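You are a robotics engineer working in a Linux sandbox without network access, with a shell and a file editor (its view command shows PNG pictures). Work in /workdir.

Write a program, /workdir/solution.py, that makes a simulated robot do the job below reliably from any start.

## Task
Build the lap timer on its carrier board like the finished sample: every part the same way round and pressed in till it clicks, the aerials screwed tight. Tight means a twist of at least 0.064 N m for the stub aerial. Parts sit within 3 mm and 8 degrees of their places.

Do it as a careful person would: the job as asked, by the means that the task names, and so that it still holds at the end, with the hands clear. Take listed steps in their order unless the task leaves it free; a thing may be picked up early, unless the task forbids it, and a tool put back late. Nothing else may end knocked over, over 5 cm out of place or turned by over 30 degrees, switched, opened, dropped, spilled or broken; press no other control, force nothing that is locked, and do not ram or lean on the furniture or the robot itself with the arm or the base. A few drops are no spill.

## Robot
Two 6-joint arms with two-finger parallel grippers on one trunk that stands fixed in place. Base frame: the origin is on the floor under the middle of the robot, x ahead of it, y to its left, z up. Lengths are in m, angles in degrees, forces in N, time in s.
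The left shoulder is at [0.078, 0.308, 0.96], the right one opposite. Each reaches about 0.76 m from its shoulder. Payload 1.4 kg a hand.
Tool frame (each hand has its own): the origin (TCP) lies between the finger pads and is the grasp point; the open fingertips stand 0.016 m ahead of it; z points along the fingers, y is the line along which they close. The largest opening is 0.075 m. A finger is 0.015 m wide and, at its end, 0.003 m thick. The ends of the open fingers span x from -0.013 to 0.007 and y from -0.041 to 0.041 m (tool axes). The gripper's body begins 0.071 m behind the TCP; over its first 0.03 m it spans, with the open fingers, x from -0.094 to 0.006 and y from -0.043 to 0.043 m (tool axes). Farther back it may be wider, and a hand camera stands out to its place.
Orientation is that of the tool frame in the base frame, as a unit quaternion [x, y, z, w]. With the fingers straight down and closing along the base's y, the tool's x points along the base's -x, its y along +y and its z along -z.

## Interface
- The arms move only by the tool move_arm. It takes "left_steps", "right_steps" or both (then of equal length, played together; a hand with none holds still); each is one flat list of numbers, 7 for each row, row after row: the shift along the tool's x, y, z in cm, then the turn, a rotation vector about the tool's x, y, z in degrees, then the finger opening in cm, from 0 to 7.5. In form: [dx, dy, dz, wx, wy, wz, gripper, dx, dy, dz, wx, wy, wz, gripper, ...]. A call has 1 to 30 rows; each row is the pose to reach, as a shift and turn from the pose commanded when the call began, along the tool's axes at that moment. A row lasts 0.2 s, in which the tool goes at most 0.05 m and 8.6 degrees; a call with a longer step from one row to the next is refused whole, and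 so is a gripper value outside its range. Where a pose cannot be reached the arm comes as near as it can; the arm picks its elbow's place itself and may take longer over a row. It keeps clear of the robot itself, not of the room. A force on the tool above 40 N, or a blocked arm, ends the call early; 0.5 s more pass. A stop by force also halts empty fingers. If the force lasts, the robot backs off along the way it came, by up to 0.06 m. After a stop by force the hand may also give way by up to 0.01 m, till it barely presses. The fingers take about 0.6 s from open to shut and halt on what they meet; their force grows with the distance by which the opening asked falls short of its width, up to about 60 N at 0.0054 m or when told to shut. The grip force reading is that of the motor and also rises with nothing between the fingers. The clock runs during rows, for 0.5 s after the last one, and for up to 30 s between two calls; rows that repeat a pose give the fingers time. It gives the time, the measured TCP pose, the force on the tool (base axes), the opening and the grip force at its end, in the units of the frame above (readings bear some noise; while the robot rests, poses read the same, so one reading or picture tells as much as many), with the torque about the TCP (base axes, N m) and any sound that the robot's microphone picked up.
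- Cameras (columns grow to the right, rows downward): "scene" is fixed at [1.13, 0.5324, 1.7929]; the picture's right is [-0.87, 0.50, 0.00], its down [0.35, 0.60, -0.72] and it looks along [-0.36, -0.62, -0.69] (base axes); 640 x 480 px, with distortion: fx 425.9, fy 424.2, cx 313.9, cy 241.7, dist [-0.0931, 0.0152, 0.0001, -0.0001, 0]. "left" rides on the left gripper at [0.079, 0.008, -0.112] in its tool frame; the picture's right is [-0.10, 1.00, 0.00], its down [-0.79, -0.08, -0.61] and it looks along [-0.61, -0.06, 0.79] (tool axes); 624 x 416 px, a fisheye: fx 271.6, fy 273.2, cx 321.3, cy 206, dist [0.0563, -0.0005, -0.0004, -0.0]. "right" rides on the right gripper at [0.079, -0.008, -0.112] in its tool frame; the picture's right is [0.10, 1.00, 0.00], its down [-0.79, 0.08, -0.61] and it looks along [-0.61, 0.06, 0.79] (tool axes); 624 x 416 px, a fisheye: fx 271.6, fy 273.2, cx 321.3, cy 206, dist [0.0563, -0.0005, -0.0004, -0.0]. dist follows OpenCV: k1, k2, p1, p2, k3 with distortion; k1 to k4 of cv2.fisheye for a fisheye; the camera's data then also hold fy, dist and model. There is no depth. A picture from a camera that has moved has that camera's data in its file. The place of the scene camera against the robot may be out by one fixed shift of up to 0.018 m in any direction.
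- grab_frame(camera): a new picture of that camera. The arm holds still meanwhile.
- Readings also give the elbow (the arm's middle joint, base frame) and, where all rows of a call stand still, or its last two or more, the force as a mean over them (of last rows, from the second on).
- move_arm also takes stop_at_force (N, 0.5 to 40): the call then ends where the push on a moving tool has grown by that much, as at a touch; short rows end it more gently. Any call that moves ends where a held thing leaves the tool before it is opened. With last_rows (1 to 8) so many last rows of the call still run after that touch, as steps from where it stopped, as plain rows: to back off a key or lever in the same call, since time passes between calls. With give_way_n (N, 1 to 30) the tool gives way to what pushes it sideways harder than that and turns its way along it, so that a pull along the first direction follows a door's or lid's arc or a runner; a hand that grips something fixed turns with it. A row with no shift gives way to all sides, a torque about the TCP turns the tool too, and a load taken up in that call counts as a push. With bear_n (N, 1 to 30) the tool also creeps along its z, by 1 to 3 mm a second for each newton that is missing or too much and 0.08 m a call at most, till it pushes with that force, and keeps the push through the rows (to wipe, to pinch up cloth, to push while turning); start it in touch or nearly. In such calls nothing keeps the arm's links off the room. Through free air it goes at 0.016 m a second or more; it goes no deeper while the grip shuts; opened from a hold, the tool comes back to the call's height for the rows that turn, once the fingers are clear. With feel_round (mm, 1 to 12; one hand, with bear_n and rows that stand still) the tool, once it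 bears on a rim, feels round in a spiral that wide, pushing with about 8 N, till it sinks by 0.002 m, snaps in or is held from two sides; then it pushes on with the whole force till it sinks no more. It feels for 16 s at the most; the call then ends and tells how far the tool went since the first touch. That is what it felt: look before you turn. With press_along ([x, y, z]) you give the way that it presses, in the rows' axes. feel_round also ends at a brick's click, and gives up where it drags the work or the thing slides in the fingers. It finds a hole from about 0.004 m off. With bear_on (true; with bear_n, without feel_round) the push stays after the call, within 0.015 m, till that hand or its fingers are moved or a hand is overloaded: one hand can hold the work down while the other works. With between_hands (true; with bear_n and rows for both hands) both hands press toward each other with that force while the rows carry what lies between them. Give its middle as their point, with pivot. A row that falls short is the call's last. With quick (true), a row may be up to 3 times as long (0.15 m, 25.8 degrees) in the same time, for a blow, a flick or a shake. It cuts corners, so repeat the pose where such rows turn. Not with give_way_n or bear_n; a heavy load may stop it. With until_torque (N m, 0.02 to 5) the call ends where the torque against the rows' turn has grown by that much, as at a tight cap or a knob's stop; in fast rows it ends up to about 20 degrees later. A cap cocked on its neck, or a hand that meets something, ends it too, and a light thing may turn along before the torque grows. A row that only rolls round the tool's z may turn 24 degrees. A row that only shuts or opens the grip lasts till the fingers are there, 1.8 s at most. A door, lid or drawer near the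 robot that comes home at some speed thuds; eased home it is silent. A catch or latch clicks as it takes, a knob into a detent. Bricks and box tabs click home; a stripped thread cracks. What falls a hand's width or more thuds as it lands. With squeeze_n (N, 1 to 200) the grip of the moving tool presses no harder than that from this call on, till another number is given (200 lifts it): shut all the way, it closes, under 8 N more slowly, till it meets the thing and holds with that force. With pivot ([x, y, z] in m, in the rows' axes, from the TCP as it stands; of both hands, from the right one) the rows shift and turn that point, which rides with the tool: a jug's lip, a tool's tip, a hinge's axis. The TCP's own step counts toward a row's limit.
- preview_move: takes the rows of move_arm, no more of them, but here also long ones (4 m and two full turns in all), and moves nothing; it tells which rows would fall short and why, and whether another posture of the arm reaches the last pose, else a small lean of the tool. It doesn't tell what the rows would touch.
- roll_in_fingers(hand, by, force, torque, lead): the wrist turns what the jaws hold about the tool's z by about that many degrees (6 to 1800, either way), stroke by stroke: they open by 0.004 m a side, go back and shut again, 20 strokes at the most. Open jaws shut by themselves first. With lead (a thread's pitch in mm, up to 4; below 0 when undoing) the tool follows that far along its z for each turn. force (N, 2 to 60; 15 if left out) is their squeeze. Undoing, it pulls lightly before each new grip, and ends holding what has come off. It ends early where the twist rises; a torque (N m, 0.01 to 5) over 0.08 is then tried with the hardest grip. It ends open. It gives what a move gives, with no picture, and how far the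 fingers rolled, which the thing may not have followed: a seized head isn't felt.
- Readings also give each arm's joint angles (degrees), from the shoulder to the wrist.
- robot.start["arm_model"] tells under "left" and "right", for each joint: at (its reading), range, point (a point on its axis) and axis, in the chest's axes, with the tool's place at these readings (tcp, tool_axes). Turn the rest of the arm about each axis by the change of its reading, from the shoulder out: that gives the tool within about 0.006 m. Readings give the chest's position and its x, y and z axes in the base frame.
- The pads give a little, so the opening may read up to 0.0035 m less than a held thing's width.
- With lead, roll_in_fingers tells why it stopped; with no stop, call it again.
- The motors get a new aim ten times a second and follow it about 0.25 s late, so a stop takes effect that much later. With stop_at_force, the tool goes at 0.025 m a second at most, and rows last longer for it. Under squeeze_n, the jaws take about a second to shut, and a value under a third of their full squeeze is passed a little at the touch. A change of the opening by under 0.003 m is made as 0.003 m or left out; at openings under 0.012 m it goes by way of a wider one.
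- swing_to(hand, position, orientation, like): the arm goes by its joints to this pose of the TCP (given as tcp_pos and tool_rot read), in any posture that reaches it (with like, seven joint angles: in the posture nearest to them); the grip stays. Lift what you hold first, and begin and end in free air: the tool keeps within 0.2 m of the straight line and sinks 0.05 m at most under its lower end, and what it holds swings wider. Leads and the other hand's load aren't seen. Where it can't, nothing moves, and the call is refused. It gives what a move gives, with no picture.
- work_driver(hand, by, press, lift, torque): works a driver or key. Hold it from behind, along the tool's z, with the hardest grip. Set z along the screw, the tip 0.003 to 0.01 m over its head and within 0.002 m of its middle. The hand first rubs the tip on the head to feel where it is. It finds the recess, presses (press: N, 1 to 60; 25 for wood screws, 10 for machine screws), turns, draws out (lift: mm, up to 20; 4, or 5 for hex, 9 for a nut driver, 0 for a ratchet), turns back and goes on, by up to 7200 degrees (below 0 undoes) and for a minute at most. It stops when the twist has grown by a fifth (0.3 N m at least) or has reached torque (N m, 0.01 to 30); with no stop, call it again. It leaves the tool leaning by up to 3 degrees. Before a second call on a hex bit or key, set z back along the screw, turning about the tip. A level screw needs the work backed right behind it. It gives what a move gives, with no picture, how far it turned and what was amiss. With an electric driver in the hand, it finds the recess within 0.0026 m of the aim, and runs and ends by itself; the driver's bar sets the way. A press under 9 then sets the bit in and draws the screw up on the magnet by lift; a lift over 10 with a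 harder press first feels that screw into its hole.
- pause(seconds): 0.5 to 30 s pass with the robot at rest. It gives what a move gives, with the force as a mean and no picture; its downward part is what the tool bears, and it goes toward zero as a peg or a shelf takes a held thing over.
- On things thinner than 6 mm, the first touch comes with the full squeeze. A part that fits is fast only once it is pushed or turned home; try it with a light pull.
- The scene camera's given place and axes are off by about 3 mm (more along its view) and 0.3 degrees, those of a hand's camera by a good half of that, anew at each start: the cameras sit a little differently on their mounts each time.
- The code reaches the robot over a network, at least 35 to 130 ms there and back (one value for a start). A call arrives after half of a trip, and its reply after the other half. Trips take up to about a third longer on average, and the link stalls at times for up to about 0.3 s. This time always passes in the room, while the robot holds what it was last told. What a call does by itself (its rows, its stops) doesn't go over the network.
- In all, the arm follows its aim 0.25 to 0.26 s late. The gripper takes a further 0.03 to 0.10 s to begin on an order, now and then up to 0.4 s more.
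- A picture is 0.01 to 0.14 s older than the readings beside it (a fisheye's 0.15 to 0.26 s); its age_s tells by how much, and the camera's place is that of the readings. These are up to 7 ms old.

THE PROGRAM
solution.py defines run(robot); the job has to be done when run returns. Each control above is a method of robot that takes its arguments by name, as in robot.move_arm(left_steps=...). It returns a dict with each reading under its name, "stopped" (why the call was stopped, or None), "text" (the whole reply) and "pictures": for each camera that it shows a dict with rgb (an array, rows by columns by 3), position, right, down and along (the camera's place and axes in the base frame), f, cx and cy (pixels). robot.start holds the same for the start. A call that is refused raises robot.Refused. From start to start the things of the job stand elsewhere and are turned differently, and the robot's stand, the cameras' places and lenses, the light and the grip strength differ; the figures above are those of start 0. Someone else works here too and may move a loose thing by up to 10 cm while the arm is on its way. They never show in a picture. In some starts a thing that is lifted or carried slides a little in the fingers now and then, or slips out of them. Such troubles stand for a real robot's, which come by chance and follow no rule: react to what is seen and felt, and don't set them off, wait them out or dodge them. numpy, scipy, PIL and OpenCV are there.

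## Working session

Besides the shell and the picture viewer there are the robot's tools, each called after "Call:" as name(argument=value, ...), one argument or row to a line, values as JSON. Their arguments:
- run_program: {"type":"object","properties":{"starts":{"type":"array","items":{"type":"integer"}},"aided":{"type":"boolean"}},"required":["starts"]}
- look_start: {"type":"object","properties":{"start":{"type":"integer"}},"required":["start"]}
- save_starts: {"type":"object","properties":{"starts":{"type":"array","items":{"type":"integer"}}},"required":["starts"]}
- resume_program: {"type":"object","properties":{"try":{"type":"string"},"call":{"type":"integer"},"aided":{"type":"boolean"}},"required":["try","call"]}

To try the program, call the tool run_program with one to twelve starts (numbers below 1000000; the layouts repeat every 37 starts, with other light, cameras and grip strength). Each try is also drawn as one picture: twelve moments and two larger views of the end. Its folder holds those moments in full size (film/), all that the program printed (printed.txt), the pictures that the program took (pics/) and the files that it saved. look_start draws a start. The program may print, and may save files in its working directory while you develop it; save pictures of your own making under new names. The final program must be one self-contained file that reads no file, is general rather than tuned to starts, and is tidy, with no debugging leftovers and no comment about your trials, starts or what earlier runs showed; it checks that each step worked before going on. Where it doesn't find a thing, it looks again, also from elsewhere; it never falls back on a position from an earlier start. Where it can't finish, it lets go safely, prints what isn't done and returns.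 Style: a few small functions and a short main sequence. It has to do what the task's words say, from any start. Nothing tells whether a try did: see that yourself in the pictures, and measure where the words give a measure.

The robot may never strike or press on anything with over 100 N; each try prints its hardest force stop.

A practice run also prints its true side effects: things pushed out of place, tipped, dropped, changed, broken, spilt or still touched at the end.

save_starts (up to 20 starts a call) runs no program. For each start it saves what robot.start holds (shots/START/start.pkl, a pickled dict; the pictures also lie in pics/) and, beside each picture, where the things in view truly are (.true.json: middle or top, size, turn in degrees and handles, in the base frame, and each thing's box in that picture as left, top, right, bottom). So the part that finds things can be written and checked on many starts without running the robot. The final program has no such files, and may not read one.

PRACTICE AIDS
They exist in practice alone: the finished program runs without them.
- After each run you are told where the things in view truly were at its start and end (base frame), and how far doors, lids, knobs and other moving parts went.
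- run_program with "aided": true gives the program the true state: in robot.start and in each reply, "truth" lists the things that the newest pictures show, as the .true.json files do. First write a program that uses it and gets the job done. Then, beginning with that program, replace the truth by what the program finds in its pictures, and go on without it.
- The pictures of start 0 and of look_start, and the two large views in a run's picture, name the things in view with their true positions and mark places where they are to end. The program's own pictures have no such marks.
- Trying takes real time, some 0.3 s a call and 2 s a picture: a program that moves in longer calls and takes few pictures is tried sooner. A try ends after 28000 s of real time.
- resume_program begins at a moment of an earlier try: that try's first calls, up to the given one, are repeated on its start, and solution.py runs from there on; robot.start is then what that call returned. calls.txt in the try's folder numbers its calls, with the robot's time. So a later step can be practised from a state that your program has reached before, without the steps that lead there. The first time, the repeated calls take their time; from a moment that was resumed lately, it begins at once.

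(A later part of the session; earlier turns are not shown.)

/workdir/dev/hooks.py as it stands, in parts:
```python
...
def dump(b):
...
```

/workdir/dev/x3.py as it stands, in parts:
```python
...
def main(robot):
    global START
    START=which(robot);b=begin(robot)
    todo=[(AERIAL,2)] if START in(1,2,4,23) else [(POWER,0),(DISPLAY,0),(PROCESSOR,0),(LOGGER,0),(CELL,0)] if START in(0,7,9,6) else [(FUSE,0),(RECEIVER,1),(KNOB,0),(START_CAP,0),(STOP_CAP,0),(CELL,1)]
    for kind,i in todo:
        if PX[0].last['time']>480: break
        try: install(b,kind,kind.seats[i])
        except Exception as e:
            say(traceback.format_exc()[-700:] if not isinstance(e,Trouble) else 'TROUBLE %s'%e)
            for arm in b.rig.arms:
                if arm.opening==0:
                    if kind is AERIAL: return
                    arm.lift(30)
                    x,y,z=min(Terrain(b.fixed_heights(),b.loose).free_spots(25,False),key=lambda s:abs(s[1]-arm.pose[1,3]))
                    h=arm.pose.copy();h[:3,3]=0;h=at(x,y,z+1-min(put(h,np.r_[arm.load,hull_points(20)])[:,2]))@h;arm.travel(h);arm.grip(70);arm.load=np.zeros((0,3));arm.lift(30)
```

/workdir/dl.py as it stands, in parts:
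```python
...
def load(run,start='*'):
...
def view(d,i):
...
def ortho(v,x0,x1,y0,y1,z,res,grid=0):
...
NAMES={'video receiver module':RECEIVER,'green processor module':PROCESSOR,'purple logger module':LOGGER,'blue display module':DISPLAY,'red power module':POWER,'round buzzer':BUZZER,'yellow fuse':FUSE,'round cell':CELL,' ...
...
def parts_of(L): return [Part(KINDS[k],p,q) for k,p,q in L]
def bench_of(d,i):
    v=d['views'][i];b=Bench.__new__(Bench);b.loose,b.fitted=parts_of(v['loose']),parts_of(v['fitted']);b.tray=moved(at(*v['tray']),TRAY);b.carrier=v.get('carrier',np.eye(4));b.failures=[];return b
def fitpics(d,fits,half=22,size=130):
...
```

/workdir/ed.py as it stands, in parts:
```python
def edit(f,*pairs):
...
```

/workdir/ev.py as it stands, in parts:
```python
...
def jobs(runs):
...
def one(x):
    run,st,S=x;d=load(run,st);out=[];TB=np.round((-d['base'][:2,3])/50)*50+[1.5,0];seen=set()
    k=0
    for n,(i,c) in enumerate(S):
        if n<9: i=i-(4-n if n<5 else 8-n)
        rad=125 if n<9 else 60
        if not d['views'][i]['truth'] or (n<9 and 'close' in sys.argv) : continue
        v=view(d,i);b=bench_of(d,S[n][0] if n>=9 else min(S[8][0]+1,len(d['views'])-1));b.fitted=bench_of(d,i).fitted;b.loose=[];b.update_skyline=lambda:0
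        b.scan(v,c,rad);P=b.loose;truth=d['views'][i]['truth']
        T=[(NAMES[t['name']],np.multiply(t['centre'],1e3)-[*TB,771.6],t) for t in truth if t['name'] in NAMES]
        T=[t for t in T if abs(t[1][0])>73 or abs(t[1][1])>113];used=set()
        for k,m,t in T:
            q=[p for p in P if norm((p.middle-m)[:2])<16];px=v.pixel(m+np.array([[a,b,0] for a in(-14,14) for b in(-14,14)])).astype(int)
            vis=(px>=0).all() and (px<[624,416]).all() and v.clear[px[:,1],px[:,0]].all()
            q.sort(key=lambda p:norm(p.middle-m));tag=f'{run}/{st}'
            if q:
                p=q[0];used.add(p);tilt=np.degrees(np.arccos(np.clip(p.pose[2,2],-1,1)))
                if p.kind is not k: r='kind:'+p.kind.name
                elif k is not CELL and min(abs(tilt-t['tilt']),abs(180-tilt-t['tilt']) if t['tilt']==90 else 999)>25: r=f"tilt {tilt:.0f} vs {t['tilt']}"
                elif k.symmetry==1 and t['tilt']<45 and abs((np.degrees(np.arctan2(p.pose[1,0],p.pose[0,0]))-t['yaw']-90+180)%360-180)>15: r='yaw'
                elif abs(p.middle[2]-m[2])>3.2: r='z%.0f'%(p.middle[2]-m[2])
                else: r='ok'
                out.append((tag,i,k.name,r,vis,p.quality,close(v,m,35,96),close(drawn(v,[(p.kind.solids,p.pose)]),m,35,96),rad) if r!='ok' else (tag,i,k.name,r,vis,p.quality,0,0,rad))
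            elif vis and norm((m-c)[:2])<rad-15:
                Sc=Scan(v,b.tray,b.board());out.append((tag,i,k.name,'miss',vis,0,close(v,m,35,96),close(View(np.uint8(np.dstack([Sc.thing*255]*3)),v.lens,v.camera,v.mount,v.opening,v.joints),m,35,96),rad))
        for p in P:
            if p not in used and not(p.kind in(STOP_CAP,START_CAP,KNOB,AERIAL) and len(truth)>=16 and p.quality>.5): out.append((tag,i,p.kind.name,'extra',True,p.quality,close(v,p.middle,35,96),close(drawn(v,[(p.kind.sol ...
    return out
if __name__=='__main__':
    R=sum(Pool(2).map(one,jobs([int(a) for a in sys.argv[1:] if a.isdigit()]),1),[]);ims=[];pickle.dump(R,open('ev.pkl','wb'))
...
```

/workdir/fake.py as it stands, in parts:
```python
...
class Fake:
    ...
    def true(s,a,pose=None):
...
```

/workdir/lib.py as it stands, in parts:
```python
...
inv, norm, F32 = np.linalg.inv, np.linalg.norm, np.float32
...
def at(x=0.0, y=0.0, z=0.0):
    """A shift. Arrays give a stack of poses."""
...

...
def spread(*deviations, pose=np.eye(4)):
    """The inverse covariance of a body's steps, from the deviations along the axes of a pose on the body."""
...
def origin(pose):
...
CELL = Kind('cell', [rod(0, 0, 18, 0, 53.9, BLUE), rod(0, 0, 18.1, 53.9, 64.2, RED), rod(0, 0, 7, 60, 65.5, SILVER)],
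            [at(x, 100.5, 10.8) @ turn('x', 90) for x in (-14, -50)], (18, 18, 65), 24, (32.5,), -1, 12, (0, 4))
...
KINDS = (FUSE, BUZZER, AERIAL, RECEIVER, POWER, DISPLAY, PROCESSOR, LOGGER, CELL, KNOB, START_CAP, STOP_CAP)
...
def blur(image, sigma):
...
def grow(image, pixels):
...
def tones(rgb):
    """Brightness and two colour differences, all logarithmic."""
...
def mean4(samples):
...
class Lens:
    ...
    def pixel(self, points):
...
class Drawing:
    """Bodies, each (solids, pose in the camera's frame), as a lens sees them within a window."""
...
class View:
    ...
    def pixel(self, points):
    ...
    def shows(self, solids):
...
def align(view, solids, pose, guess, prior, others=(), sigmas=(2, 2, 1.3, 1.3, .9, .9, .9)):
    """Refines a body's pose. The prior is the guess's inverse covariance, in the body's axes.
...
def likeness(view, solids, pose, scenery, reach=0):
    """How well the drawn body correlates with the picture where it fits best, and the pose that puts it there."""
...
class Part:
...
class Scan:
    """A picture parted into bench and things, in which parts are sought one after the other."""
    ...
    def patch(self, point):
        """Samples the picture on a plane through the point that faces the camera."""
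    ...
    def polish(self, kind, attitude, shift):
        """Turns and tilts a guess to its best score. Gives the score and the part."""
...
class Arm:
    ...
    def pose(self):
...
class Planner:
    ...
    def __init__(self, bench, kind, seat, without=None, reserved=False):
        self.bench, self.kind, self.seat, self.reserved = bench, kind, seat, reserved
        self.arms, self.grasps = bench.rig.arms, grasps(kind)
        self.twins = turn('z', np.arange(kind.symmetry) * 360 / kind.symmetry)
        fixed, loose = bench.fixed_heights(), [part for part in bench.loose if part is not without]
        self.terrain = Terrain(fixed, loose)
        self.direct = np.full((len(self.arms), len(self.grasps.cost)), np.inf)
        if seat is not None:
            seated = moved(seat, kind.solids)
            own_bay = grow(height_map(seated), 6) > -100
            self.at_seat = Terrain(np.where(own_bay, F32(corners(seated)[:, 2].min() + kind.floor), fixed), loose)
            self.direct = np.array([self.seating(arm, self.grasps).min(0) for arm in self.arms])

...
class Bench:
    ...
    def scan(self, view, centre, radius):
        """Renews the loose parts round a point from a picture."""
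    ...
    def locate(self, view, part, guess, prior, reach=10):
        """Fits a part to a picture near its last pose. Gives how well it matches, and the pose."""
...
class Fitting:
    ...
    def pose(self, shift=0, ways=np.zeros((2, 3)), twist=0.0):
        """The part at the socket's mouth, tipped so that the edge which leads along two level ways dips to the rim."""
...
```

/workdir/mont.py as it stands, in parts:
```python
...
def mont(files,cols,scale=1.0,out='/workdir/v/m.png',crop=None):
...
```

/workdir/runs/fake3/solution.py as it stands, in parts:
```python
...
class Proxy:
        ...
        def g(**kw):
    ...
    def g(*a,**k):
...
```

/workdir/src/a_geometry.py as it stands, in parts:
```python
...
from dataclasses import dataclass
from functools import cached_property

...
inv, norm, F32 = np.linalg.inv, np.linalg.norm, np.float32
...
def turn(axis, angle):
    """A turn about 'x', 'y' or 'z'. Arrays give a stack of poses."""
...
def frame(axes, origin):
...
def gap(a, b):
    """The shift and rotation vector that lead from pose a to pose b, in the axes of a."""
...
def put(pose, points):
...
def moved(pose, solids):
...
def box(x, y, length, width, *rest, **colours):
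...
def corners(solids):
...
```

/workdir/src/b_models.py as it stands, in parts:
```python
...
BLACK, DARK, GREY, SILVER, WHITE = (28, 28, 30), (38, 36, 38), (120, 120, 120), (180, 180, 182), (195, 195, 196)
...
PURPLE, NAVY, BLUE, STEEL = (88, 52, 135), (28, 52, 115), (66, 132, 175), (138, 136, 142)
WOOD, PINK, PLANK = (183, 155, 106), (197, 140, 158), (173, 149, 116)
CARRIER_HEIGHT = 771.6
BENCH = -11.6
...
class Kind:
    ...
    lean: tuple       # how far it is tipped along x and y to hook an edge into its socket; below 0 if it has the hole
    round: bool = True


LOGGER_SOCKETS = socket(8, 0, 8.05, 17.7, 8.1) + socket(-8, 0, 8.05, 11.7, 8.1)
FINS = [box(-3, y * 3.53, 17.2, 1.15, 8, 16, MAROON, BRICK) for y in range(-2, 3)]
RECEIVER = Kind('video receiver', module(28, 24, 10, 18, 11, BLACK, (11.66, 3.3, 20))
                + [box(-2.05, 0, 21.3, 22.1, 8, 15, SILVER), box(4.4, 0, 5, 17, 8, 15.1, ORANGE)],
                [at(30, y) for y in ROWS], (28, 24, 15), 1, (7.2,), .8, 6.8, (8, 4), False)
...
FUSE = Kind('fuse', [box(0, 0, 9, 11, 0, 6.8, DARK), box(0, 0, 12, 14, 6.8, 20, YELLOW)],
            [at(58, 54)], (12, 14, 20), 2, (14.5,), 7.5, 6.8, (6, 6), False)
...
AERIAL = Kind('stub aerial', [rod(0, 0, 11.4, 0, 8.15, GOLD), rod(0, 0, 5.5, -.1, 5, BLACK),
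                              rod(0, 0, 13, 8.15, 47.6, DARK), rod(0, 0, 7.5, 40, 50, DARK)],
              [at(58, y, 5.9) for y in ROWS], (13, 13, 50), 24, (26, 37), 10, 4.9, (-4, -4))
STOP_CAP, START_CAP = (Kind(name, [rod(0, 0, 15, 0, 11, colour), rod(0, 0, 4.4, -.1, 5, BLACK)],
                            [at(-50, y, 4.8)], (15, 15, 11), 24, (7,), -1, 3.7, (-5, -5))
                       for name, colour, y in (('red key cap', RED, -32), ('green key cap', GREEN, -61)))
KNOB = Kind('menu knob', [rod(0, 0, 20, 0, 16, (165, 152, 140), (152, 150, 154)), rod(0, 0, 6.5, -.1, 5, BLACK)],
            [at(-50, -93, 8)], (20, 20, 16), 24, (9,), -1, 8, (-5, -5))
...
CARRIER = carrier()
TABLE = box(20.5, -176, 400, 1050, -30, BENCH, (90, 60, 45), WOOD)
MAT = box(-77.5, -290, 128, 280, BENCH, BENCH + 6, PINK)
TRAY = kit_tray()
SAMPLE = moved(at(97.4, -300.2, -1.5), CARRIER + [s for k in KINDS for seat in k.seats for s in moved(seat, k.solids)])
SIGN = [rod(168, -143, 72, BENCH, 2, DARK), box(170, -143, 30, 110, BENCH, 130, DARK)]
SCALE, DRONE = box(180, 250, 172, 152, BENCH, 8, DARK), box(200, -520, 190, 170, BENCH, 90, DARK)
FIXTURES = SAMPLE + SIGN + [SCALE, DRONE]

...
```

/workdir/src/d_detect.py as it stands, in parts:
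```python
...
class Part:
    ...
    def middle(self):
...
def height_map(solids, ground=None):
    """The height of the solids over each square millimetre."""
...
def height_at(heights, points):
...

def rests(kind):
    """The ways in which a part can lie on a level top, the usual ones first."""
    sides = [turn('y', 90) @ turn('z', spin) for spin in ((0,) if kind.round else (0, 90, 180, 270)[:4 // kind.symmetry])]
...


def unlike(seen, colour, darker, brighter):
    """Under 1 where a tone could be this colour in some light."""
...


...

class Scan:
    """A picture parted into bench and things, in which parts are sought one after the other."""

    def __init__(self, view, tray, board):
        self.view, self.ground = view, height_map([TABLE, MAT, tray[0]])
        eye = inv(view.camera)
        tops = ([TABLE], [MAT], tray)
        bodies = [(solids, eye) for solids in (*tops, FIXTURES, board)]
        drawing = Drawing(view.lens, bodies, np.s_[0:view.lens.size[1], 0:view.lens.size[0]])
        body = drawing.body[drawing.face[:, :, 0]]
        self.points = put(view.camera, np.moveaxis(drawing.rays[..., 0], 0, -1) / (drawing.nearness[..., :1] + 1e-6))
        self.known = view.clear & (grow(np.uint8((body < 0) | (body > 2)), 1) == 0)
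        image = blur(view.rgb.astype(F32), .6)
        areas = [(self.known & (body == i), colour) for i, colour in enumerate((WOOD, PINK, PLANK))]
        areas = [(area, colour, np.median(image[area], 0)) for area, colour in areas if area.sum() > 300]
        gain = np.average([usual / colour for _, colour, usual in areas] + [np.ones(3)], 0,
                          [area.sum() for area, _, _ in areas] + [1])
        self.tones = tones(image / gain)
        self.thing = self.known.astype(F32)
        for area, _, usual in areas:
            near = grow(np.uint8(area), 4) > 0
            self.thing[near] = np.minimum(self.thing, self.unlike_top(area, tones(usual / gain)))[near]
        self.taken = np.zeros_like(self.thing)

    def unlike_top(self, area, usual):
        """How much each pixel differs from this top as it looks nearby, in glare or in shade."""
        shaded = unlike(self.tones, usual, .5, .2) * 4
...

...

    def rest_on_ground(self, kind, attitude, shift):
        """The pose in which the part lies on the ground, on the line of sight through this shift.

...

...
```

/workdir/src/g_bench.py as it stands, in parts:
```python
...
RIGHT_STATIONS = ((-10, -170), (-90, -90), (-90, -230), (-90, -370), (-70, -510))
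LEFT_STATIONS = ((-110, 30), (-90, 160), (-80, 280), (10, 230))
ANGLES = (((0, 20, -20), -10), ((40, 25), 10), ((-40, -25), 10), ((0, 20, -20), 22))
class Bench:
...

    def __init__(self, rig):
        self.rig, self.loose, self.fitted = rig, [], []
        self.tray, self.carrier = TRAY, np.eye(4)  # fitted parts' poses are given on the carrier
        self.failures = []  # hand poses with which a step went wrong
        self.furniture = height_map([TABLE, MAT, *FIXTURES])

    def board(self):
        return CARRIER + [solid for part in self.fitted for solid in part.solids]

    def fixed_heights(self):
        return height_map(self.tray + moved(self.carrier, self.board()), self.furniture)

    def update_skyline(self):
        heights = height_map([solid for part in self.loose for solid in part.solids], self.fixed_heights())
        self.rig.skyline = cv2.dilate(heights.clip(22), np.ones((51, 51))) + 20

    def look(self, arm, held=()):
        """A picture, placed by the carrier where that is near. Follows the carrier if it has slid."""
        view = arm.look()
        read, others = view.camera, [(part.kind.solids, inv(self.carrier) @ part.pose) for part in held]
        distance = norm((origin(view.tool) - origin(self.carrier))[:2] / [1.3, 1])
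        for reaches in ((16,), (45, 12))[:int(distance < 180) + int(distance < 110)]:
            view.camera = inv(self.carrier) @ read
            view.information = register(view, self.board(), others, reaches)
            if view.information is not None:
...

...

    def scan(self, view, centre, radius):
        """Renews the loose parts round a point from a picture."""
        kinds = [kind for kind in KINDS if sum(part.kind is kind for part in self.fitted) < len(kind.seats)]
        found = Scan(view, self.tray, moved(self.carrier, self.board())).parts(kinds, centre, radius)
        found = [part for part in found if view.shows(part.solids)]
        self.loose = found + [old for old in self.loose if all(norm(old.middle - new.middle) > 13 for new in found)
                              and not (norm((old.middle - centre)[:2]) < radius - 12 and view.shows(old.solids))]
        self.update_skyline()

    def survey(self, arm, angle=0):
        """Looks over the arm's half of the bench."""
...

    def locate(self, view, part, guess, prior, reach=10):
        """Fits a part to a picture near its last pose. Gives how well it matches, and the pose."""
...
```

View /workdir/v/m.png

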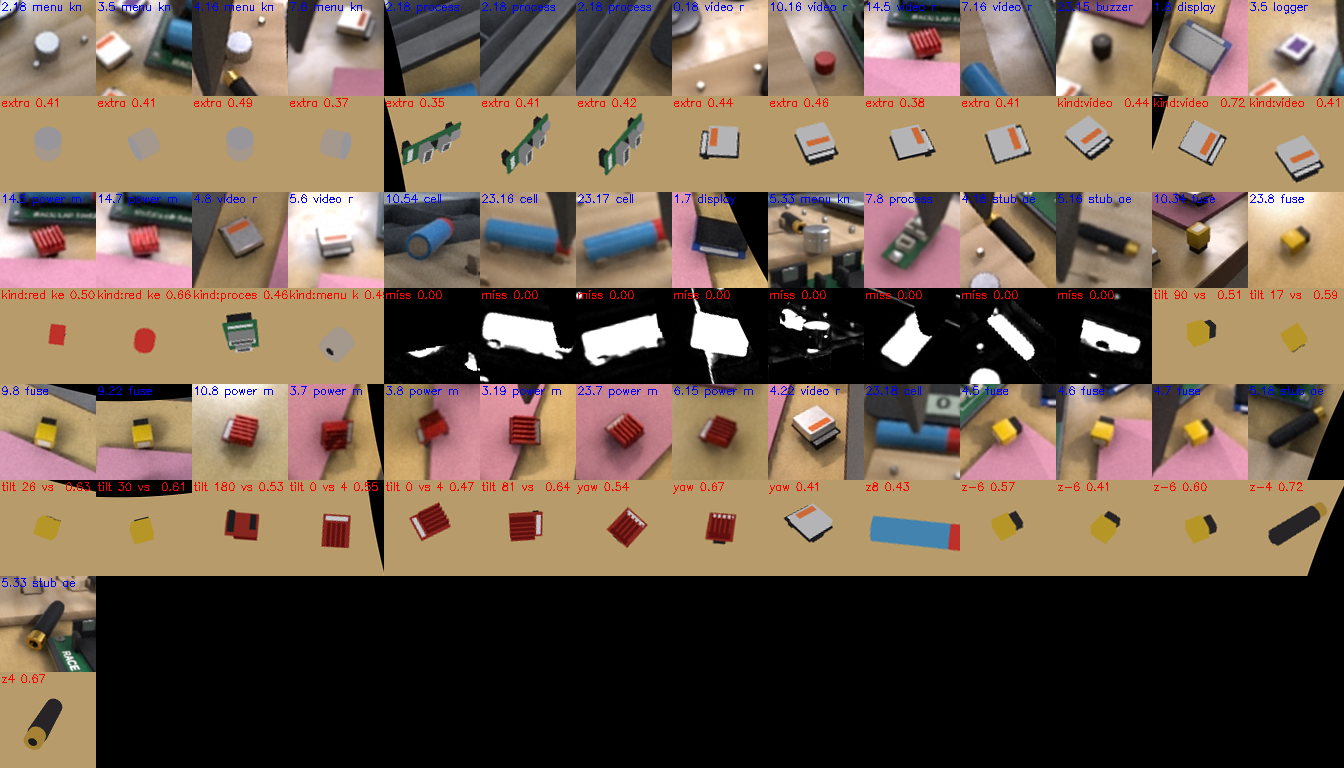

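```bash
cd /workdir; export OMP_NUM_THREADS=1 OPENBLAS_NUM_THREADS=1; cat > ev2.py <<'E'
# collects rival hypotheses with features, and their correctness
from ev import *
import lib
def best_part(self,point,kinds):
    self.patch(point);plane=self.plane
    guesses=sorted(((*g,kind) for kind in kinds for g in self.guesses(kind)),key=lambda g:-g[0]);results=[]
    for score,attitude,shift,kind in guesses[:8]:
        if score>max(.5*guesses[0][0],12):
            self.plane=plane;results.append(self.polish(kind,attitude,shift))
    if not results: return None
    results.sort(key=lambda r:-r[0]);RIV.append(results);return results[0][1]
lib.Scan.best_part=best_part;RIV=[]
def verdict(p,T):
    q=sorted([t for t in T if norm((p.middle-t[1])[:2])<18],key=lambda t:norm(p.middle-t[1]))
    if not q: return 'none',None
    k,m,t=q[0];tilt=np.degrees(np.arccos(np.clip(p.pose[2,2],-1,1)))
    if p.kind is not k: return 'kind',k.name
    if k is not CELL and min(abs(tilt-t['tilt']),abs(180-tilt-t['tilt']) if t['tilt']==90 else 999)>25: return 'tilt',k.name
    if k.symmetry==1 and t['tilt']<45 and abs((np.degrees(np.arctan2(p.pose[1,0],p.pose[0,0]))-t['yaw']-90+180)%360-180)>15: return 'yaw',k.name
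    return 'ok',k.name
def one(x):
    run,st,S=x;d=load(run,st);out=[];TB=np.round((-d['base'][:2,3])/50)*50+[1.5,0]
    for n,(i,c) in enumerate(S):
        if n<9: i=i-(4-n if n<5 else 8-n)
        rad=125 if n<9 else 60
        if not d['views'][i]['truth']: continue
        v=view(d,i);b=bench_of(d,S[n][0] if n>=9 else min(S[8][0]+1,len(d['views'])-1));b.fitted=bench_of(d,i).fitted;b.loose=[];b.update_skyline=lambda:0
        RIV.clear();b.scan(v,c,rad);truth=d['views'][i]['truth'];b.loose=[]
        T=[(NAMES[t['name']],np.multiply(t['centre'],1e3)-[*TB,771.6],t) for t in truth if t['name'] in NAMES]
        for res in list(RIV):
            if not v.shows(res[0][1].solids): continue
            rows=[]
            for score,p in res:
                p0=p.pose;m,pose=b.locate(v,p,p.pose,spread(3,3,2,4,4,10,pose=inv(p.pose)@at(*p.middle)),3);q=Part(p.kind,pose)
                rows.append(dict(kind=KINDS.index(p.kind),score=score,q=p.quality,m=m,p0=p0,pose=pose,v=verdict(q,T)))
            out.append(dict(run=run,st=st,i=i,rad=rad,full=len(truth)>=16,rows=rows))
    return out
if __name__=='__main__':
    R=sum(Pool(2).map(one,jobs([int(a) for a in sys.argv[1:] if a.isdigit()]),1),[]);pickle.dump(R,open('ev2.pkl','wb'));print(len(R))
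E
time python ev2.py 25
```

```text
829
real	4m59.413s
user	9m47.177s
sys	0m1.649s
```

```bash
cd /workdir; export OMP_NUM_THREADS=1 OPENBLAS_NUM_THREADS=1; cat > t2.py <<'E'
from dl import *
from collections import Counter
R=pickle.load(open('ev2.pkl','rb'))
real=[r for r in R if any(x['v'][0]=='ok' for x in r['rows'])]
print(len(R),len(real),'no ok rival:',Counter((r['rows'][0]['v'],) for r in R if r not in real and r['rows'][0]['v'][0]!='none' and r['rows'][0]['q']>.35))
for a in (0,.5,1,1.5,2,3,5):
    bad=[(r,max(r['rows'],key=lambda x:max(x['score'],0)*max(x['m'],0)**a)) for r in real];bad=[(r,x) for r,x in bad if x['v'][0]!='ok']
    print(a,len(bad),[(r['st'],r['i'],x['v'][0],x['v'][1][:5]) for r,x in bad] if a in(1,2) else '')
B=[(r,max(r['rows'],key=lambda x:max(x['score'],0)*max(x['m'],0)**1.5)) for r in R]
for k,K in enumerate(KINDS):
    ok=np.array([(x['q'],x['m']) for r,x in B if x['kind']==k and x['v'][0]=='ok']).reshape(-1,2);no=np.array([(x['q'],x['m']) for r,x in B if x['kind']==k and x['v'][0] in('none','kind') and x['q']>.2]).reshape(-1,2)
    print(K.name[:8],len(ok),'m',np.percentile(ok[:,1],[0,3,10,50]) if len(ok) else '','| none',len(no),' '.join('%.0f/%.0f'%tuple(x*100) for x in no[np.argsort(-no.prod(1))][:40 if k>8 else 8]))
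E
python t2.py
```

```text
829 481 no ok rival: Counter({(('kind', 'power module'),): 3, (('tilt', 'power module'),): 3, (('kind', 'display'),): 1, (('yaw', 'power module'),): 1, (('kind', 'buzzer'),): 1, (('kind', 'video receiver'),): 1, (('yaw', 'video receiver'),): 1, (('tilt', 'fuse'),): 1})
0 16 
0.5 11 Traceback (most recent call last):
  File "/workdir/t2.py", line 8, in <module>
    print(a,len(bad),[(r['st'],r['i'],x['v'][0],x['v'][1][:5]) for r,x in bad] if a in(1,2) else '')
                                                ~~~~~~~~~^^^^
TypeError: 'NoneType' object is not subscriptable
```

```bash
cd /workdir; export OMP_NUM_THREADS=1 OPENBLAS_NUM_THREADS=1; sed -i "s/x\['v'\]\[1\]\[:5\]/str(x['v'][1])[:5]/" t2.py; python t2.py | tail -19
```

```text
0 16 
0.5 11 
1 9 [('14', 16, 'none', 'None'), ('3', 5, 'kind', 'logge'), ('4', 6, 'yaw', 'displ'), ('4', 22, 'yaw', 'power'), ('4', 22, 'yaw', 'power'), ('4', 22, 'yaw', 'power'), ('4', 22, 'yaw', 'power'), ('5', 33, 'tilt', 'menu '), ('5', 33, 'tilt', 'menu ')]
1.5 9 
2 9 [('14', 16, 'none', 'None'), ('3', 5, 'kind', 'logge'), ('4', 6, 'yaw', 'displ'), ('4', 22, 'yaw', 'power'), ('4', 22, 'yaw', 'power'), ('4', 22, 'yaw', 'power'), ('4', 22, 'yaw', 'power'), ('5', 33, 'tilt', 'menu '), ('5', 33, 'tilt', 'menu ')]
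3 9 
5 9 
fuse 46 m [0.14 0.29 0.64 0.83] | none 0 
buzzer 24 m [0.88 0.9  0.9  0.95] | none 0 
stub aer 110 m [0.75 0.8  0.84 0.91] | none 28 31/40 31/39 31/38 30/38 29/38 29/38 29/38 31/35
video re 117 m [0.67 0.74 0.79 0.88] | none 33 71/45 35/54 46/37 30/54 31/52 33/47 30/47 41/33
power mo 23 m [0.64 0.72 0.9  0.95] | none 3 30/65 29/64 27/64
display 27 m [0.88 0.91 0.92 0.95] | none 2 27/46 27/44
processo 33 m [0.66 0.67 0.71 0.86] | none 19 23/38 22/36 24/33 24/33 24/33 27/28 23/33 23/32
logger 31 m [0.53 0.64 0.71 0.87] | none 3 24/61 24/62 21/63
cell 59 m [0.78 0.85 0.88 0.93] | none 0 
menu kno 0 m  | none 106 86/93 86/92 82/92 81/91 70/90 70/85 69/86 66/90 75/78 63/92 65/89 91/64 67/87 63/90 69/79 65/84 71/77 72/75 68/78 69/76 59/82 50/90 58/75 49/83 52/75 54/71 60/60 51/67 41/73 40/68 37/68 37/68 36/69 37/67 36/68 36/67 36/68 35/69 35/68 35/67
green ke 0 m  | none 30 85/96 82/95 80/97 81/95 82/94 84/87 79/92 82/88 74/95 76/92 85/82 79/87 72/94 72/94 72/92 69/94 68/93 75/77 68/85 63/78 57/79 54/66 35/68 30/78 34/67 30/78 30/78 34/67 33/67 24/59
red key  2 m [0.94 0.94 0.95 0.96] | none 35 88/97 87/95 86/95 86/95 87/94 87/94 83/97 82/97 83/95 84/94 82/95 81/95 80/95 85/89 79/95 78/96 80/94 83/88 76/96 75/97 78/92 76/94 72/94 71/90 70/87 68/75 43/73 42/73 41/73 41/74 41/72 39/73 42/69 39/73 37/47
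```

```bash
cd /workdir; grep -ohE "'heard': '[^']*'" runs/0*/trace.txt runs/0*/printed.txt | sort | uniq -c; grep -ohE "'stopped': '[^']*'" runs/0*/trace.txt runs/0*/printed.txt | sed -E 's/row [0-9]+//; s/(left|right) hand//' | cut -c1-130 | sort | uniq -c; grep -c taken runs/0*/trace.txt | awk -F: '{s+=$2} END {print s}'; grep -H "squarely" runs/0*/trace.txt | cut -c1-120; grep -H taken runs/02[3-5]*/trace.txt | python -c "
import sys,re
for l in sys.stdin:
    v=[float(x) for x in re.search(r'slip \[(.*)\]',l).group(1).split()]
    if max(map(abs,v[:3]))>2.5 or max(map(abs,v[3:]))>4: print(l.strip()[5:])"
```

```text
     43 'heard': 'snap'
     30 'stopped': 'stopped in  (): the arm was blocked (hand on something outside); the commanded pose is now the measured one'
    100 'stopped': 'stopped in  (): the arm was blocked; the commanded pose is now the measured one'
      6 'stopped': 'stopped in  (): the force on the tool passed its limit at 40 N (the readings are from after the stop); the commanded p
118
runs/022_start1/trace.txt:[222 437 988/96] TROUBLE the hand does not hold the power module squarely
runs/022_start1/trace.txt:[236 454 1023/98] TROUBLE the hand does not hold the display squarely
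runs/022_start21/trace.txt:[52 104 229/44] TROUBLE the hand does not hold the buzzer squarely
runs/022_start21/trace.txt:[229 440 1066/116] TROUBLE the hand does not hold the menu knob squarely
runs/022_start21/trace.txt:[241 459 1096/120] TROUBLE the hand does not hold the green key cap squarely
runs/025_start23/trace.txt:[48 88 205/31] TROUBLE the hand does not hold the stub aerial squarely
runs/025_start3/trace.txt:[154 288 616/62] TROUBLE the hand does not hold the cell squarely
023_start0/trace.txt:[85 143 303/39]   taken w38.9 slip [ 2.8 -0.3 -1.5 -0.9 -2.3  0.9]
023_start0/trace.txt:[177 308 739/73]   taken w47.0 slip [-1.1  0.6  3.4  1.3  0.1 -0.7]
023_start1/trace.txt:[65 131 259/43]   taken w11.6 slip [ 2.2 -0.  -2.7 -0.1 -0.5  0.2]
023_start3/trace.txt:[170 286 615/57]   taken w13.6 slip [ 3.6  0.2 -2.9 -0.  -2.  -0.2]
023_start4/trace.txt:[147 251 561/69]   taken w14.0 slip [ 2.7 -0.1 -0.3  0.   2.2 -0.3]
023_start4/trace.txt:[269 458 1005/103]   taken w14.3 slip [ 3.8 -0.1 -2.3  0.1 -2.  -0.5]
023_start7/trace.txt:[64 112 246/31]   taken w22.8 slip [0.3 0.1 1.2 0.7 6.1 0.9]
025_start10/trace.txt:[79 148 308/37]   taken w13.1 slip [ 2.9 -0.   1.6  0.   0.4  0. ]
025_start10/trace.txt:[93 177 359/46]   taken w13.0 slip [ 3.6  0.2  1.6 -0.1  1.1  0.1]
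```

```bash
cd /workdir; export OMP_NUM_THREADS=1 OPENBLAS_NUM_THREADS=1; python - <<'E'
import json,glob,cv2,numpy as np
from mont import mont
for s in (27,35):
    seen=set()
    for f in glob.glob(f'shots/{s}/pics/*.true.json'):
        J=json.load(open(f));J=J if isinstance(J,list) else J.get('things',J)
        for t in J:
            if t['name'] in('round cell','stub aerial') and tuple(t['centre']) not in seen: seen.add(tuple(t['centre']));print(s,t['name'],t['centre'],t['yaw'],t['tilt'],t.get('box'),f[-18:])
mont([f'shots/{s}/pics/000_{c}.png' for s in (27,35) for c in('scene','left')],2,1)
E
cat boards.json | python -c "
import json,sys;d=json.load(sys.stdin);print({k:d[k] for k in ('27','35')})"
```

```text
27 round cell [0.435, 0.469, 0.749] 175.0 101 [402, 404, 428, 420] 00_scene.true.json
27 round cell [0.434, 0.252, 0.779] -27.0 0 [361, 335, 385, 343] 00_scene.true.json
27 stub aerial [0.427, 0.402, 0.776] 113.0 90 [398, 375, 412, 392] 00_scene.true.json
27 stub aerial [0.41, 0.282, 0.776] -83.0 90 [377, 339, 393, 350] 00_scene.true.json
27 stub aerial [0.45, 0.322, 0.778] -95.0 90 [372, 356, 390, 367] 00_scene.true.json
27 stub aerial [0.401, 0.149, 0.766] -94.0 90 [359, 302, 369, 317] 00_scene.true.json
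35 round cell [0.432, 0.324, 0.769] -68.0 0 [444, 333, 469, 353] 00_scene.true.json
35 round cell [0.554, 0.46, 0.779] 27.0 0 [433, 383, 454, 405] 00_scene.true.json
35 stub aerial [0.601, 0.371, 0.776] -145.0 90 [398, 366, 418, 379] 00_scene.true.json
35 stub aerial [0.572, 0.316, 0.776] -67.0 90 [399, 346, 415, 360] 00_scene.true.json
35 stub aerial [0.513, 0.28, 0.766] -84.0 90 [411, 334, 429, 345] 00_scene.true.json
35 stub aerial [0.498, 0.506, 0.743] -90.0 90 [461, 406, 482, 417] 00_scene.true.json
{'27': [0.502, 0.08600000000000002], '35': [0.596, 0.14]}
```

View /workdir/v/m.png

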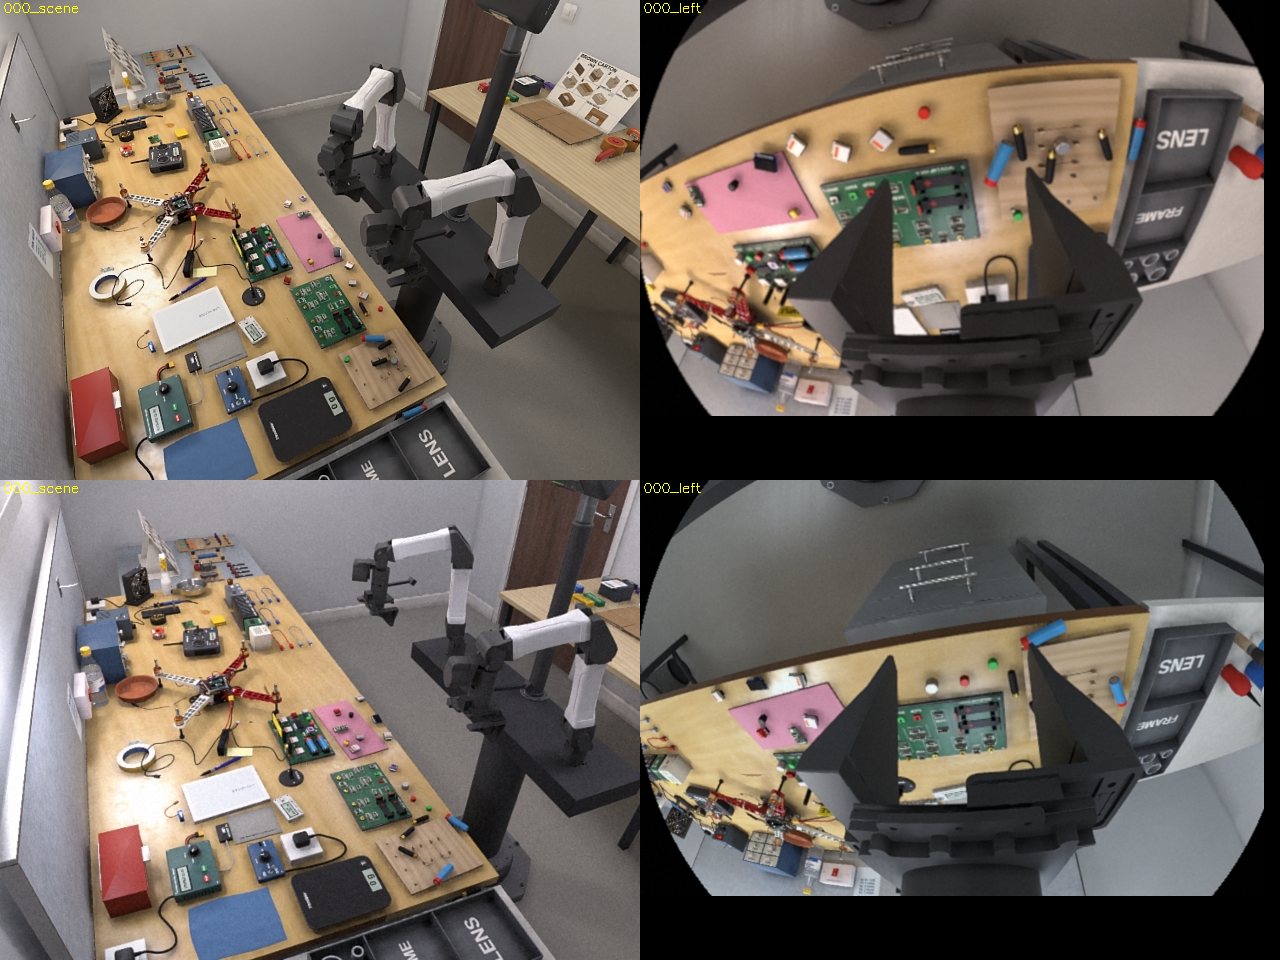

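```bash
cd /workdir; export OMP_NUM_THREADS=1 OPENBLAS_NUM_THREADS=1; cat > t1.py <<'E'
from dl import *
ims=[]
for s in (0,4,10,14):
    d=load(25,s)
    for i,z in ((17,-32),(17,0),(18,0)):
        v=view(d,i);im=ortho(v,-200,140,300,480,z,.9,20);cv2.putText(im,f'{s}.{i} z{z} eye {origin(v.camera).round().astype(int)}',(2,10),0,.33,(0,255,255),1);ims.append(im)
mont(ims,6)
E
python t1.py
```

```text
(no output)
```

View /workdir/v/m.png

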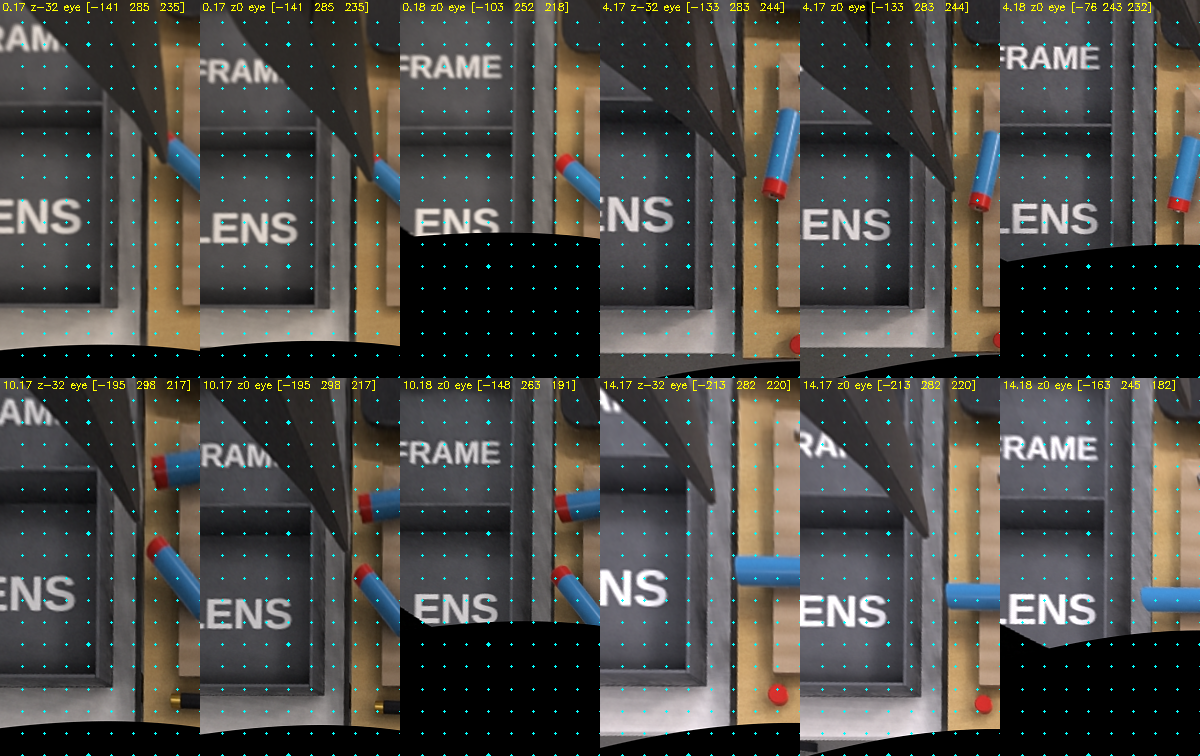

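```bash
cd /workdir; export OMP_NUM_THREADS=1 OPENBLAS_NUM_THREADS=1; cp -r src old/src_025; python - <<'E'
from ed import edit
edit('src/b_models.py',
"WOOD, PINK, PLANK = (183, 155, 106), (197, 140, 158), (173, 149, 116)","WOOD, PINK, PLANK, SLATE = (183, 155, 106), (197, 140, 158), (173, 149, 116), (130, 130, 132)",
"TABLE = box(20.5, -176, 400, 1050, -30, BENCH, (90, 60, 45), WOOD)\n",
"TABLE = box(20.5, -176, 400, 1050, -32, BENCH, (90, 60, 45), WOOD)\nLEDGE = box(20.5, 449, 400, 200, -50, -32, SLATE)  # the lower table at the bench's left end\n",
"FIXTURES = SAMPLE + SIGN + [SCALE, DRONE]","BIN = box(60, 450, 394, 146, -32, -2, DARK)\nFIXTURES = SAMPLE + SIGN + [SCALE, DRONE, BIN]")
edit('src/d_detect.py',
('''class Scan:''','''    def unlike_top('''),
'''class Scan:
    """A picture parted into bench and things, in which parts are sought one after the other."""

    def __init__(self, bench, view):
        self.bench, self.view = bench, view
        tops = ([TABLE], [MAT], bench.tray, [LEDGE])
        bodies = [(solids, inv(view.camera)) for solids in (*tops, moved(bench.carrier, bench.board()), FIXTURES)]
        drawing = Drawing(view.lens, bodies, np.s_[0:view.lens.size[1], 0:view.lens.size[0]])
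        body = drawing.body[drawing.face[:, :, 0]]
        self.points = put(view.camera, np.moveaxis(drawing.rays[..., 0], 0, -1) / (drawing.nearness[..., :1] + 1e-6))
        self.known = view.clear & (grow(np.uint8((body < 0) | (body > 3 + (view.information is not None))), 1) == 0)
        image = blur(view.rgb.astype(F32), .6)
        areas = [(self.known & (body == i), colour) for i, colour in enumerate((WOOD, PINK, PLANK, SLATE))]
        areas = [(area, colour, np.median(image[area], 0)) for area, colour in areas if area.sum() > 300]
        gain = np.average([usual / colour for _, colour, usual in areas] + [np.ones(3)], 0,
                          [area.sum() * (colour != SLATE) for area, colour, _ in areas] + [1])
        self.tones = tones(image / gain)
        unlike_board = (((self.tones - tones(mean4(drawing.colours[drawing.face]))) / [1, .4, .4]) ** 2).sum(2)
        unlike_board = cv2.morphologyEx(unlike_board.astype(F32).clip(0, 1), cv2.MORPH_OPEN, np.ones((5, 5)))
        self.thing = self.known * np.where(grow(np.uint8(body == 4), 2), unlike_board, F32(1))
        for area, _, usual in areas:
            near = grow(np.uint8(area), 4) > 0
            self.thing[near] = np.minimum(self.thing, self.unlike_top(area, tones(usual / gain)))[near]
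        self.taken = np.zeros_like(self.thing)

''',
('''    def rest_on_ground(''',None),
'''    def rest_on_ground(self, kind, attitude, point):
        """The part as it lies on the ground, on the line of sight through a point.

        On an edge it lies on the higher level if that bears nearly half of it.
        """
        eye, bulk = origin(self.view.camera), put(attitude, kind.bulk)
        rise = nearest_rest(kind, attitude)[2] @ [0, 0, kind.size[2] / 2, 1]
        level = height_at(self.bench.ground, point + bulk * 2).max()
        for _ in range(3):
            point = eye + (point - eye) * (max(level, -32) + rise - eye[2]) / (point[2] - eye[2])
            level = np.sort(height_at(self.bench.ground, point + bulk))[len(bulk) * 3 // 5:].mean()
        return Part(kind, at(*point) @ attitude @ at(z=-kind.size[2] / 2))

    def guesses(self, kind):
        """The likeliest few, distinct ways in which a part may lie in the patch: (score, kind, orientation, point)."""
        yaws = turn('z', np.arange(0, 360, 20))
        ways = [frame(way[:3, :3], (0, 0, 0)) for way in rests(kind)]
        turns = [(yaws[:len(yaws) // kind.symmetry + 1] if abs(way[2, 2]) > .5 else yaws) @ way for way in ways]
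        odds = np.concatenate([np.full(len(t), 1 if i == 0 or kind is FUSE else .8) for i, t in enumerate(turns)])
        turns = np.concatenate(turns)
        scores, shifts, _ = self.match(kind, turns, 12 if max(kind.size) > 30 else 8)
        scores = scores * odds
        for _ in range(min(4, len(turns) // 6)):
            best = scores.argmax()
            yield scores[best], kind, turns[best], put(self.plane, [*shifts[best], 0])
            scores[norm(gap(turns[best], turns), axis=1) < 50] = 0

    def polish(self, kind, attitude, point):
        """Turns a guess to its best score, and tilts it where it may lie tilted. Gives the score and the part."""
        part = self.rest_on_ground(kind, attitude, point)
        self.patch(part.middle)
        axes, up = 'z' if self.bench.lies_level(part) else 'zxy', attitude[2, :3]
        for size in (16, 10, 10, 6, 3):
            turns = np.array([attitude] + [turn(axis, size * way) @ attitude for axis in axes for way in (1, -1)])
            scores, shifts, areas = self.match(kind, turns, 3)
            tilts = np.degrees(np.arccos(np.clip(turns[:, 2, :3] @ up, -1, 1)))
            scores = scores - areas * (.015 * (tilts > 1) + .0012 * tilts)
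            best = scores.argmax()
            attitude = turns[best]
        part = self.rest_on_ground(kind, attitude, put(self.plane, [*shifts[best], 0]))
        part.quality = scores[best] / areas[best]
        return scores[best], part

    def best_part(self, point, kinds):
        """The part that best explains the picture round a point. One that was seen there before gets a hearing too."""
        self.patch(point)
        guesses = sorted((guess for kind in kinds for guess in self.guesses(kind)), key=lambda guess: -guess[0])
        earlier = [(np.inf, part.kind, frame(part.pose[:3, :3], (0, 0, 0)), put(self.plane, [0, 0, 0]) * 0 + part.middle)
                   for part in self.bench.loose if norm(part.middle - point) < max(part.kind.size) * .6]
        best, best_merit = None, 5
        for rough, *guess in earlier + guesses[:12]:
            if rough > max(.7 * best_merit, 12):
                score, part = self.polish(*guess)
                if score > best_merit and part.quality > .2:
                    match = self.bench.refine(self.view, part, 3 + 5 * (rough == np.inf))
                    merit = score * max(match, 0) ** 2
                    part.quality = part.quality * match + .1 * (rough == np.inf and match > .7)
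                    if merit > best_merit and match > .55:
                        best, best_merit = part, merit
        return best

    def parts(self, kinds, centre, radius):
        """All parts of these kinds that lie within the radius."""
        x, y = self.points[..., 0], self.points[..., 1]
        open_ground = (np.hypot(x - centre[0], y - centre[1]) < radius) & (x < 130) & (y > -640) & (y < 380)
        sigma = 4.5 * self.view.lens.focal[0] / norm(centre - origin(self.view.camera))
        earlier = np.zeros_like(self.thing)
        for part in self.bench.loose:
            cv2.circle(earlier, self.view.pixel(part.middle).round().astype(int), 2, .45, -1)
        found = []
        for _ in range(30):
            heat = np.maximum(blur(self.thing * (1 - self.taken), sigma), earlier * (1 - self.taken)) * open_ground
            peak = np.unravel_index(heat.argmax(), heat.shape)
            if heat[peak] < .4:
                break
            sight = self.points[peak] - origin(self.view.camera)
            part = self.best_part(self.points[peak] + sight * 7 / sight[2], kinds)
            if part and part.quality > .3:
                outline = cv2.convexHull(self.view.pixel(corners(part.solids)).round().astype(np.int32))
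                cv2.fillConvexPoly(self.taken, outline, 1)
                found.append(part)
                if self.taken[peak]:
                    continue
            open_ground &= norm(self.points - self.points[peak], axis=-1) > 9
        return found


''',
"put(self.plane, [0, 0, 0]) * 0 + ","",
'''def unlike(seen''','''def nearest_rest(kind, pose):
    if kind.round:
        return min(rests(kind), key=lambda rest: abs(rest[2, 2] - pose[2, 2]))
    return min(rests(kind), key=lambda rest: norm(rest[2, :3] - pose[2, :3]))


def unlike(seen''',
'''def rests(kind):''','''@cache
def rests(kind):''')
edit('src/a_geometry.py',"from functools import cached_property","from functools import cache, cached_property")
edit('src/b_models.py','''    round: bool = True
''','''    round: bool = True

    @cached_property
    def bulk(self):
        """Points all through it, about its middle."""
        return (np.indices((6, 6, 6)).reshape(3, -1).T - 2.5) / 6 * self.size
''')
edit('src/g_bench.py',
('''    def __init__(self, rig):''','''    def look(self'''),
'''    def __init__(self, rig):
        self.rig, self.loose, self.fitted = rig, [], []
        self.tray, self.carrier = TRAY, np.eye(4)  # fitted parts' poses are given on the carrier
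        self.failures = []  # hand poses with which a step went wrong
        self.furniture = self.ground = height_map([TABLE, LEDGE, MAT, *FIXTURES])

    def board(self):
        return CARRIER + [solid for part in self.fitted for solid in part.solids]

    def update(self):
        """Renews the heights of what is fixed and of the room that a travelling hand must keep."""
        self.ground = height_map(self.tray + moved(self.carrier, self.board()), self.furniture)
        heights = height_map([solid for part in self.loose for solid in part.solids], self.ground)
        self.rig.skyline = cv2.dilate(heights.clip(22), np.ones((51, 51))) + 20

    def roughness(self, part):
        """How uneven the ground is round a part."""
        bulk = put(part.pose, part.kind.bulk * (1.2 + 5 / np.array(part.kind.size)) + [0, 0, part.kind.size[2] / 2])
        return min(np.ptp(height_at(self.ground, bulk)), 20)

    def lies_level(self, part):
        return self.roughness(part) < 1 and (part.kind.symmetry > 1 or part.pose[2, 2] > .5)

''',
('''    def scan(self''','''    def survey('''),
'''    def scan(self, view, centre, radius):
        """Renews the loose parts round a point from a picture."""
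        self.update()
        kinds = [kind for kind in KINDS if sum(part.kind is kind for part in self.fitted) < len(kind.seats)]
        found = [part for part in Scan(self, view).parts(kinds, centre, radius) if view.shows(part.solids)]
        self.loose = found + [old for old in self.loose if all(norm(old.middle - new.middle) > 13 for new in found)
                              and not (norm((old.middle - centre)[:2]) < radius - 12 and view.shows(old.solids))]
        self.update()

''',
('''    def locate(self''',None),
'''    def locate(self, view, part, guess, prior, reach):
        """Fits a part to a picture near its last pose. Gives how well it matches, and the pose."""
        near = [(other.kind.solids, other.pose) for other in self.loose
                if other is not part and 13 < norm(other.middle - part.middle) < 70]
        things = [(self.board(), self.carrier), *near]
        scenery = things + [([TABLE, LEDGE, BIN, MAT, *self.tray], np.eye(4))]
        start = likeness(view, part.kind.solids, part.pose, scenery, reach)[1]
        pose = align(view, part.kind.solids, start, guess, prior, things)[0]
        return likeness(view, part.kind.solids, pose, scenery)[0], pose

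    def refine(self, view, part, reach):
        """Fits a loose part to a picture, as far as the ground leaves it free. Gives how well it matches."""
        height = (1 if view.information is not None else 1.8) + self.roughness(part) * .3
        tilt, axes = .7 if self.lies_level(part) else 5, inv(part.pose) @ at(*part.middle)
        if tilt < 1:
            rest = nearest_rest(part.kind, part.pose)[2, 2]
        match, part.pose = self.locate(view, part, part.pose, spread(4, 4, height, tilt, tilt, 10, pose=axes), reach)
        return match


''',
'''        if tilt < 1:
            rest = nearest_rest(part.kind, part.pose)[2, 2]
''','',
"LEFT_STATIONS = ((-110, 30), (-90, 160), (-80, 280), (10, 230))","LEFT_STATIONS = ((-110, 30), (-90, 160), (-80, 280), (10, 230))")
edit('dl.py',"b.failures=[];return b","b.failures=[];b.furniture=FURN;b.rig=type('R',(),{})();b.update();return b","def bench_of","FURN=height_map([TABLE,LEDGE,MAT,*FIXTURES])\ndef bench_of")
edit('ev.py',"b.loose=[];b.update_skyline=lambda:0","b.loose=[];v.information=d['views'][i]['information']","Scan(v,b.tray,b.board())","Scan(b,v)",
"if p not in used and not(p.kind in(STOP_CAP,START_CAP,KNOB,AERIAL) and len(truth)>=16 and p.quality>.5)","if p not in used and not(p.kind in(STOP_CAP,START_CAP,KNOB,AERIAL) and len(truth)>=16 and p.quality>.45 and (abs(p.middle[0])>73 or abs(p.middle[1])>113))")
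E
sed -i 's/bench.fixed_heights()/bench.ground/; s/update_skyline()/update()/; s/b.fixed_heights()/b.ground/' src/*.py dev/*.py; python build.py; time python ev.py 25
```

```text
fuse 34 [0.31 0.34 0.5 ]; buzzer 22 [0.37 0.44 0.52]; stub aer 98 [0.32 0.56 0.67]; video re 107 [0.36 0.43 0.57]; power mo 21 [0.37 0.53 0.63]; display 25 [0.5  0.61 0.68]; processo 32 [0.3  0.34 0.54]; logger 26 [0.45 0.49 0.6 ]; cell 47 [0.63 0.69 0.77]; menu kno 0 ; green ke 0 ; red key  0 ; 61
real	7m4.837s
user	13m46.919s
sys	0m1.950s
```

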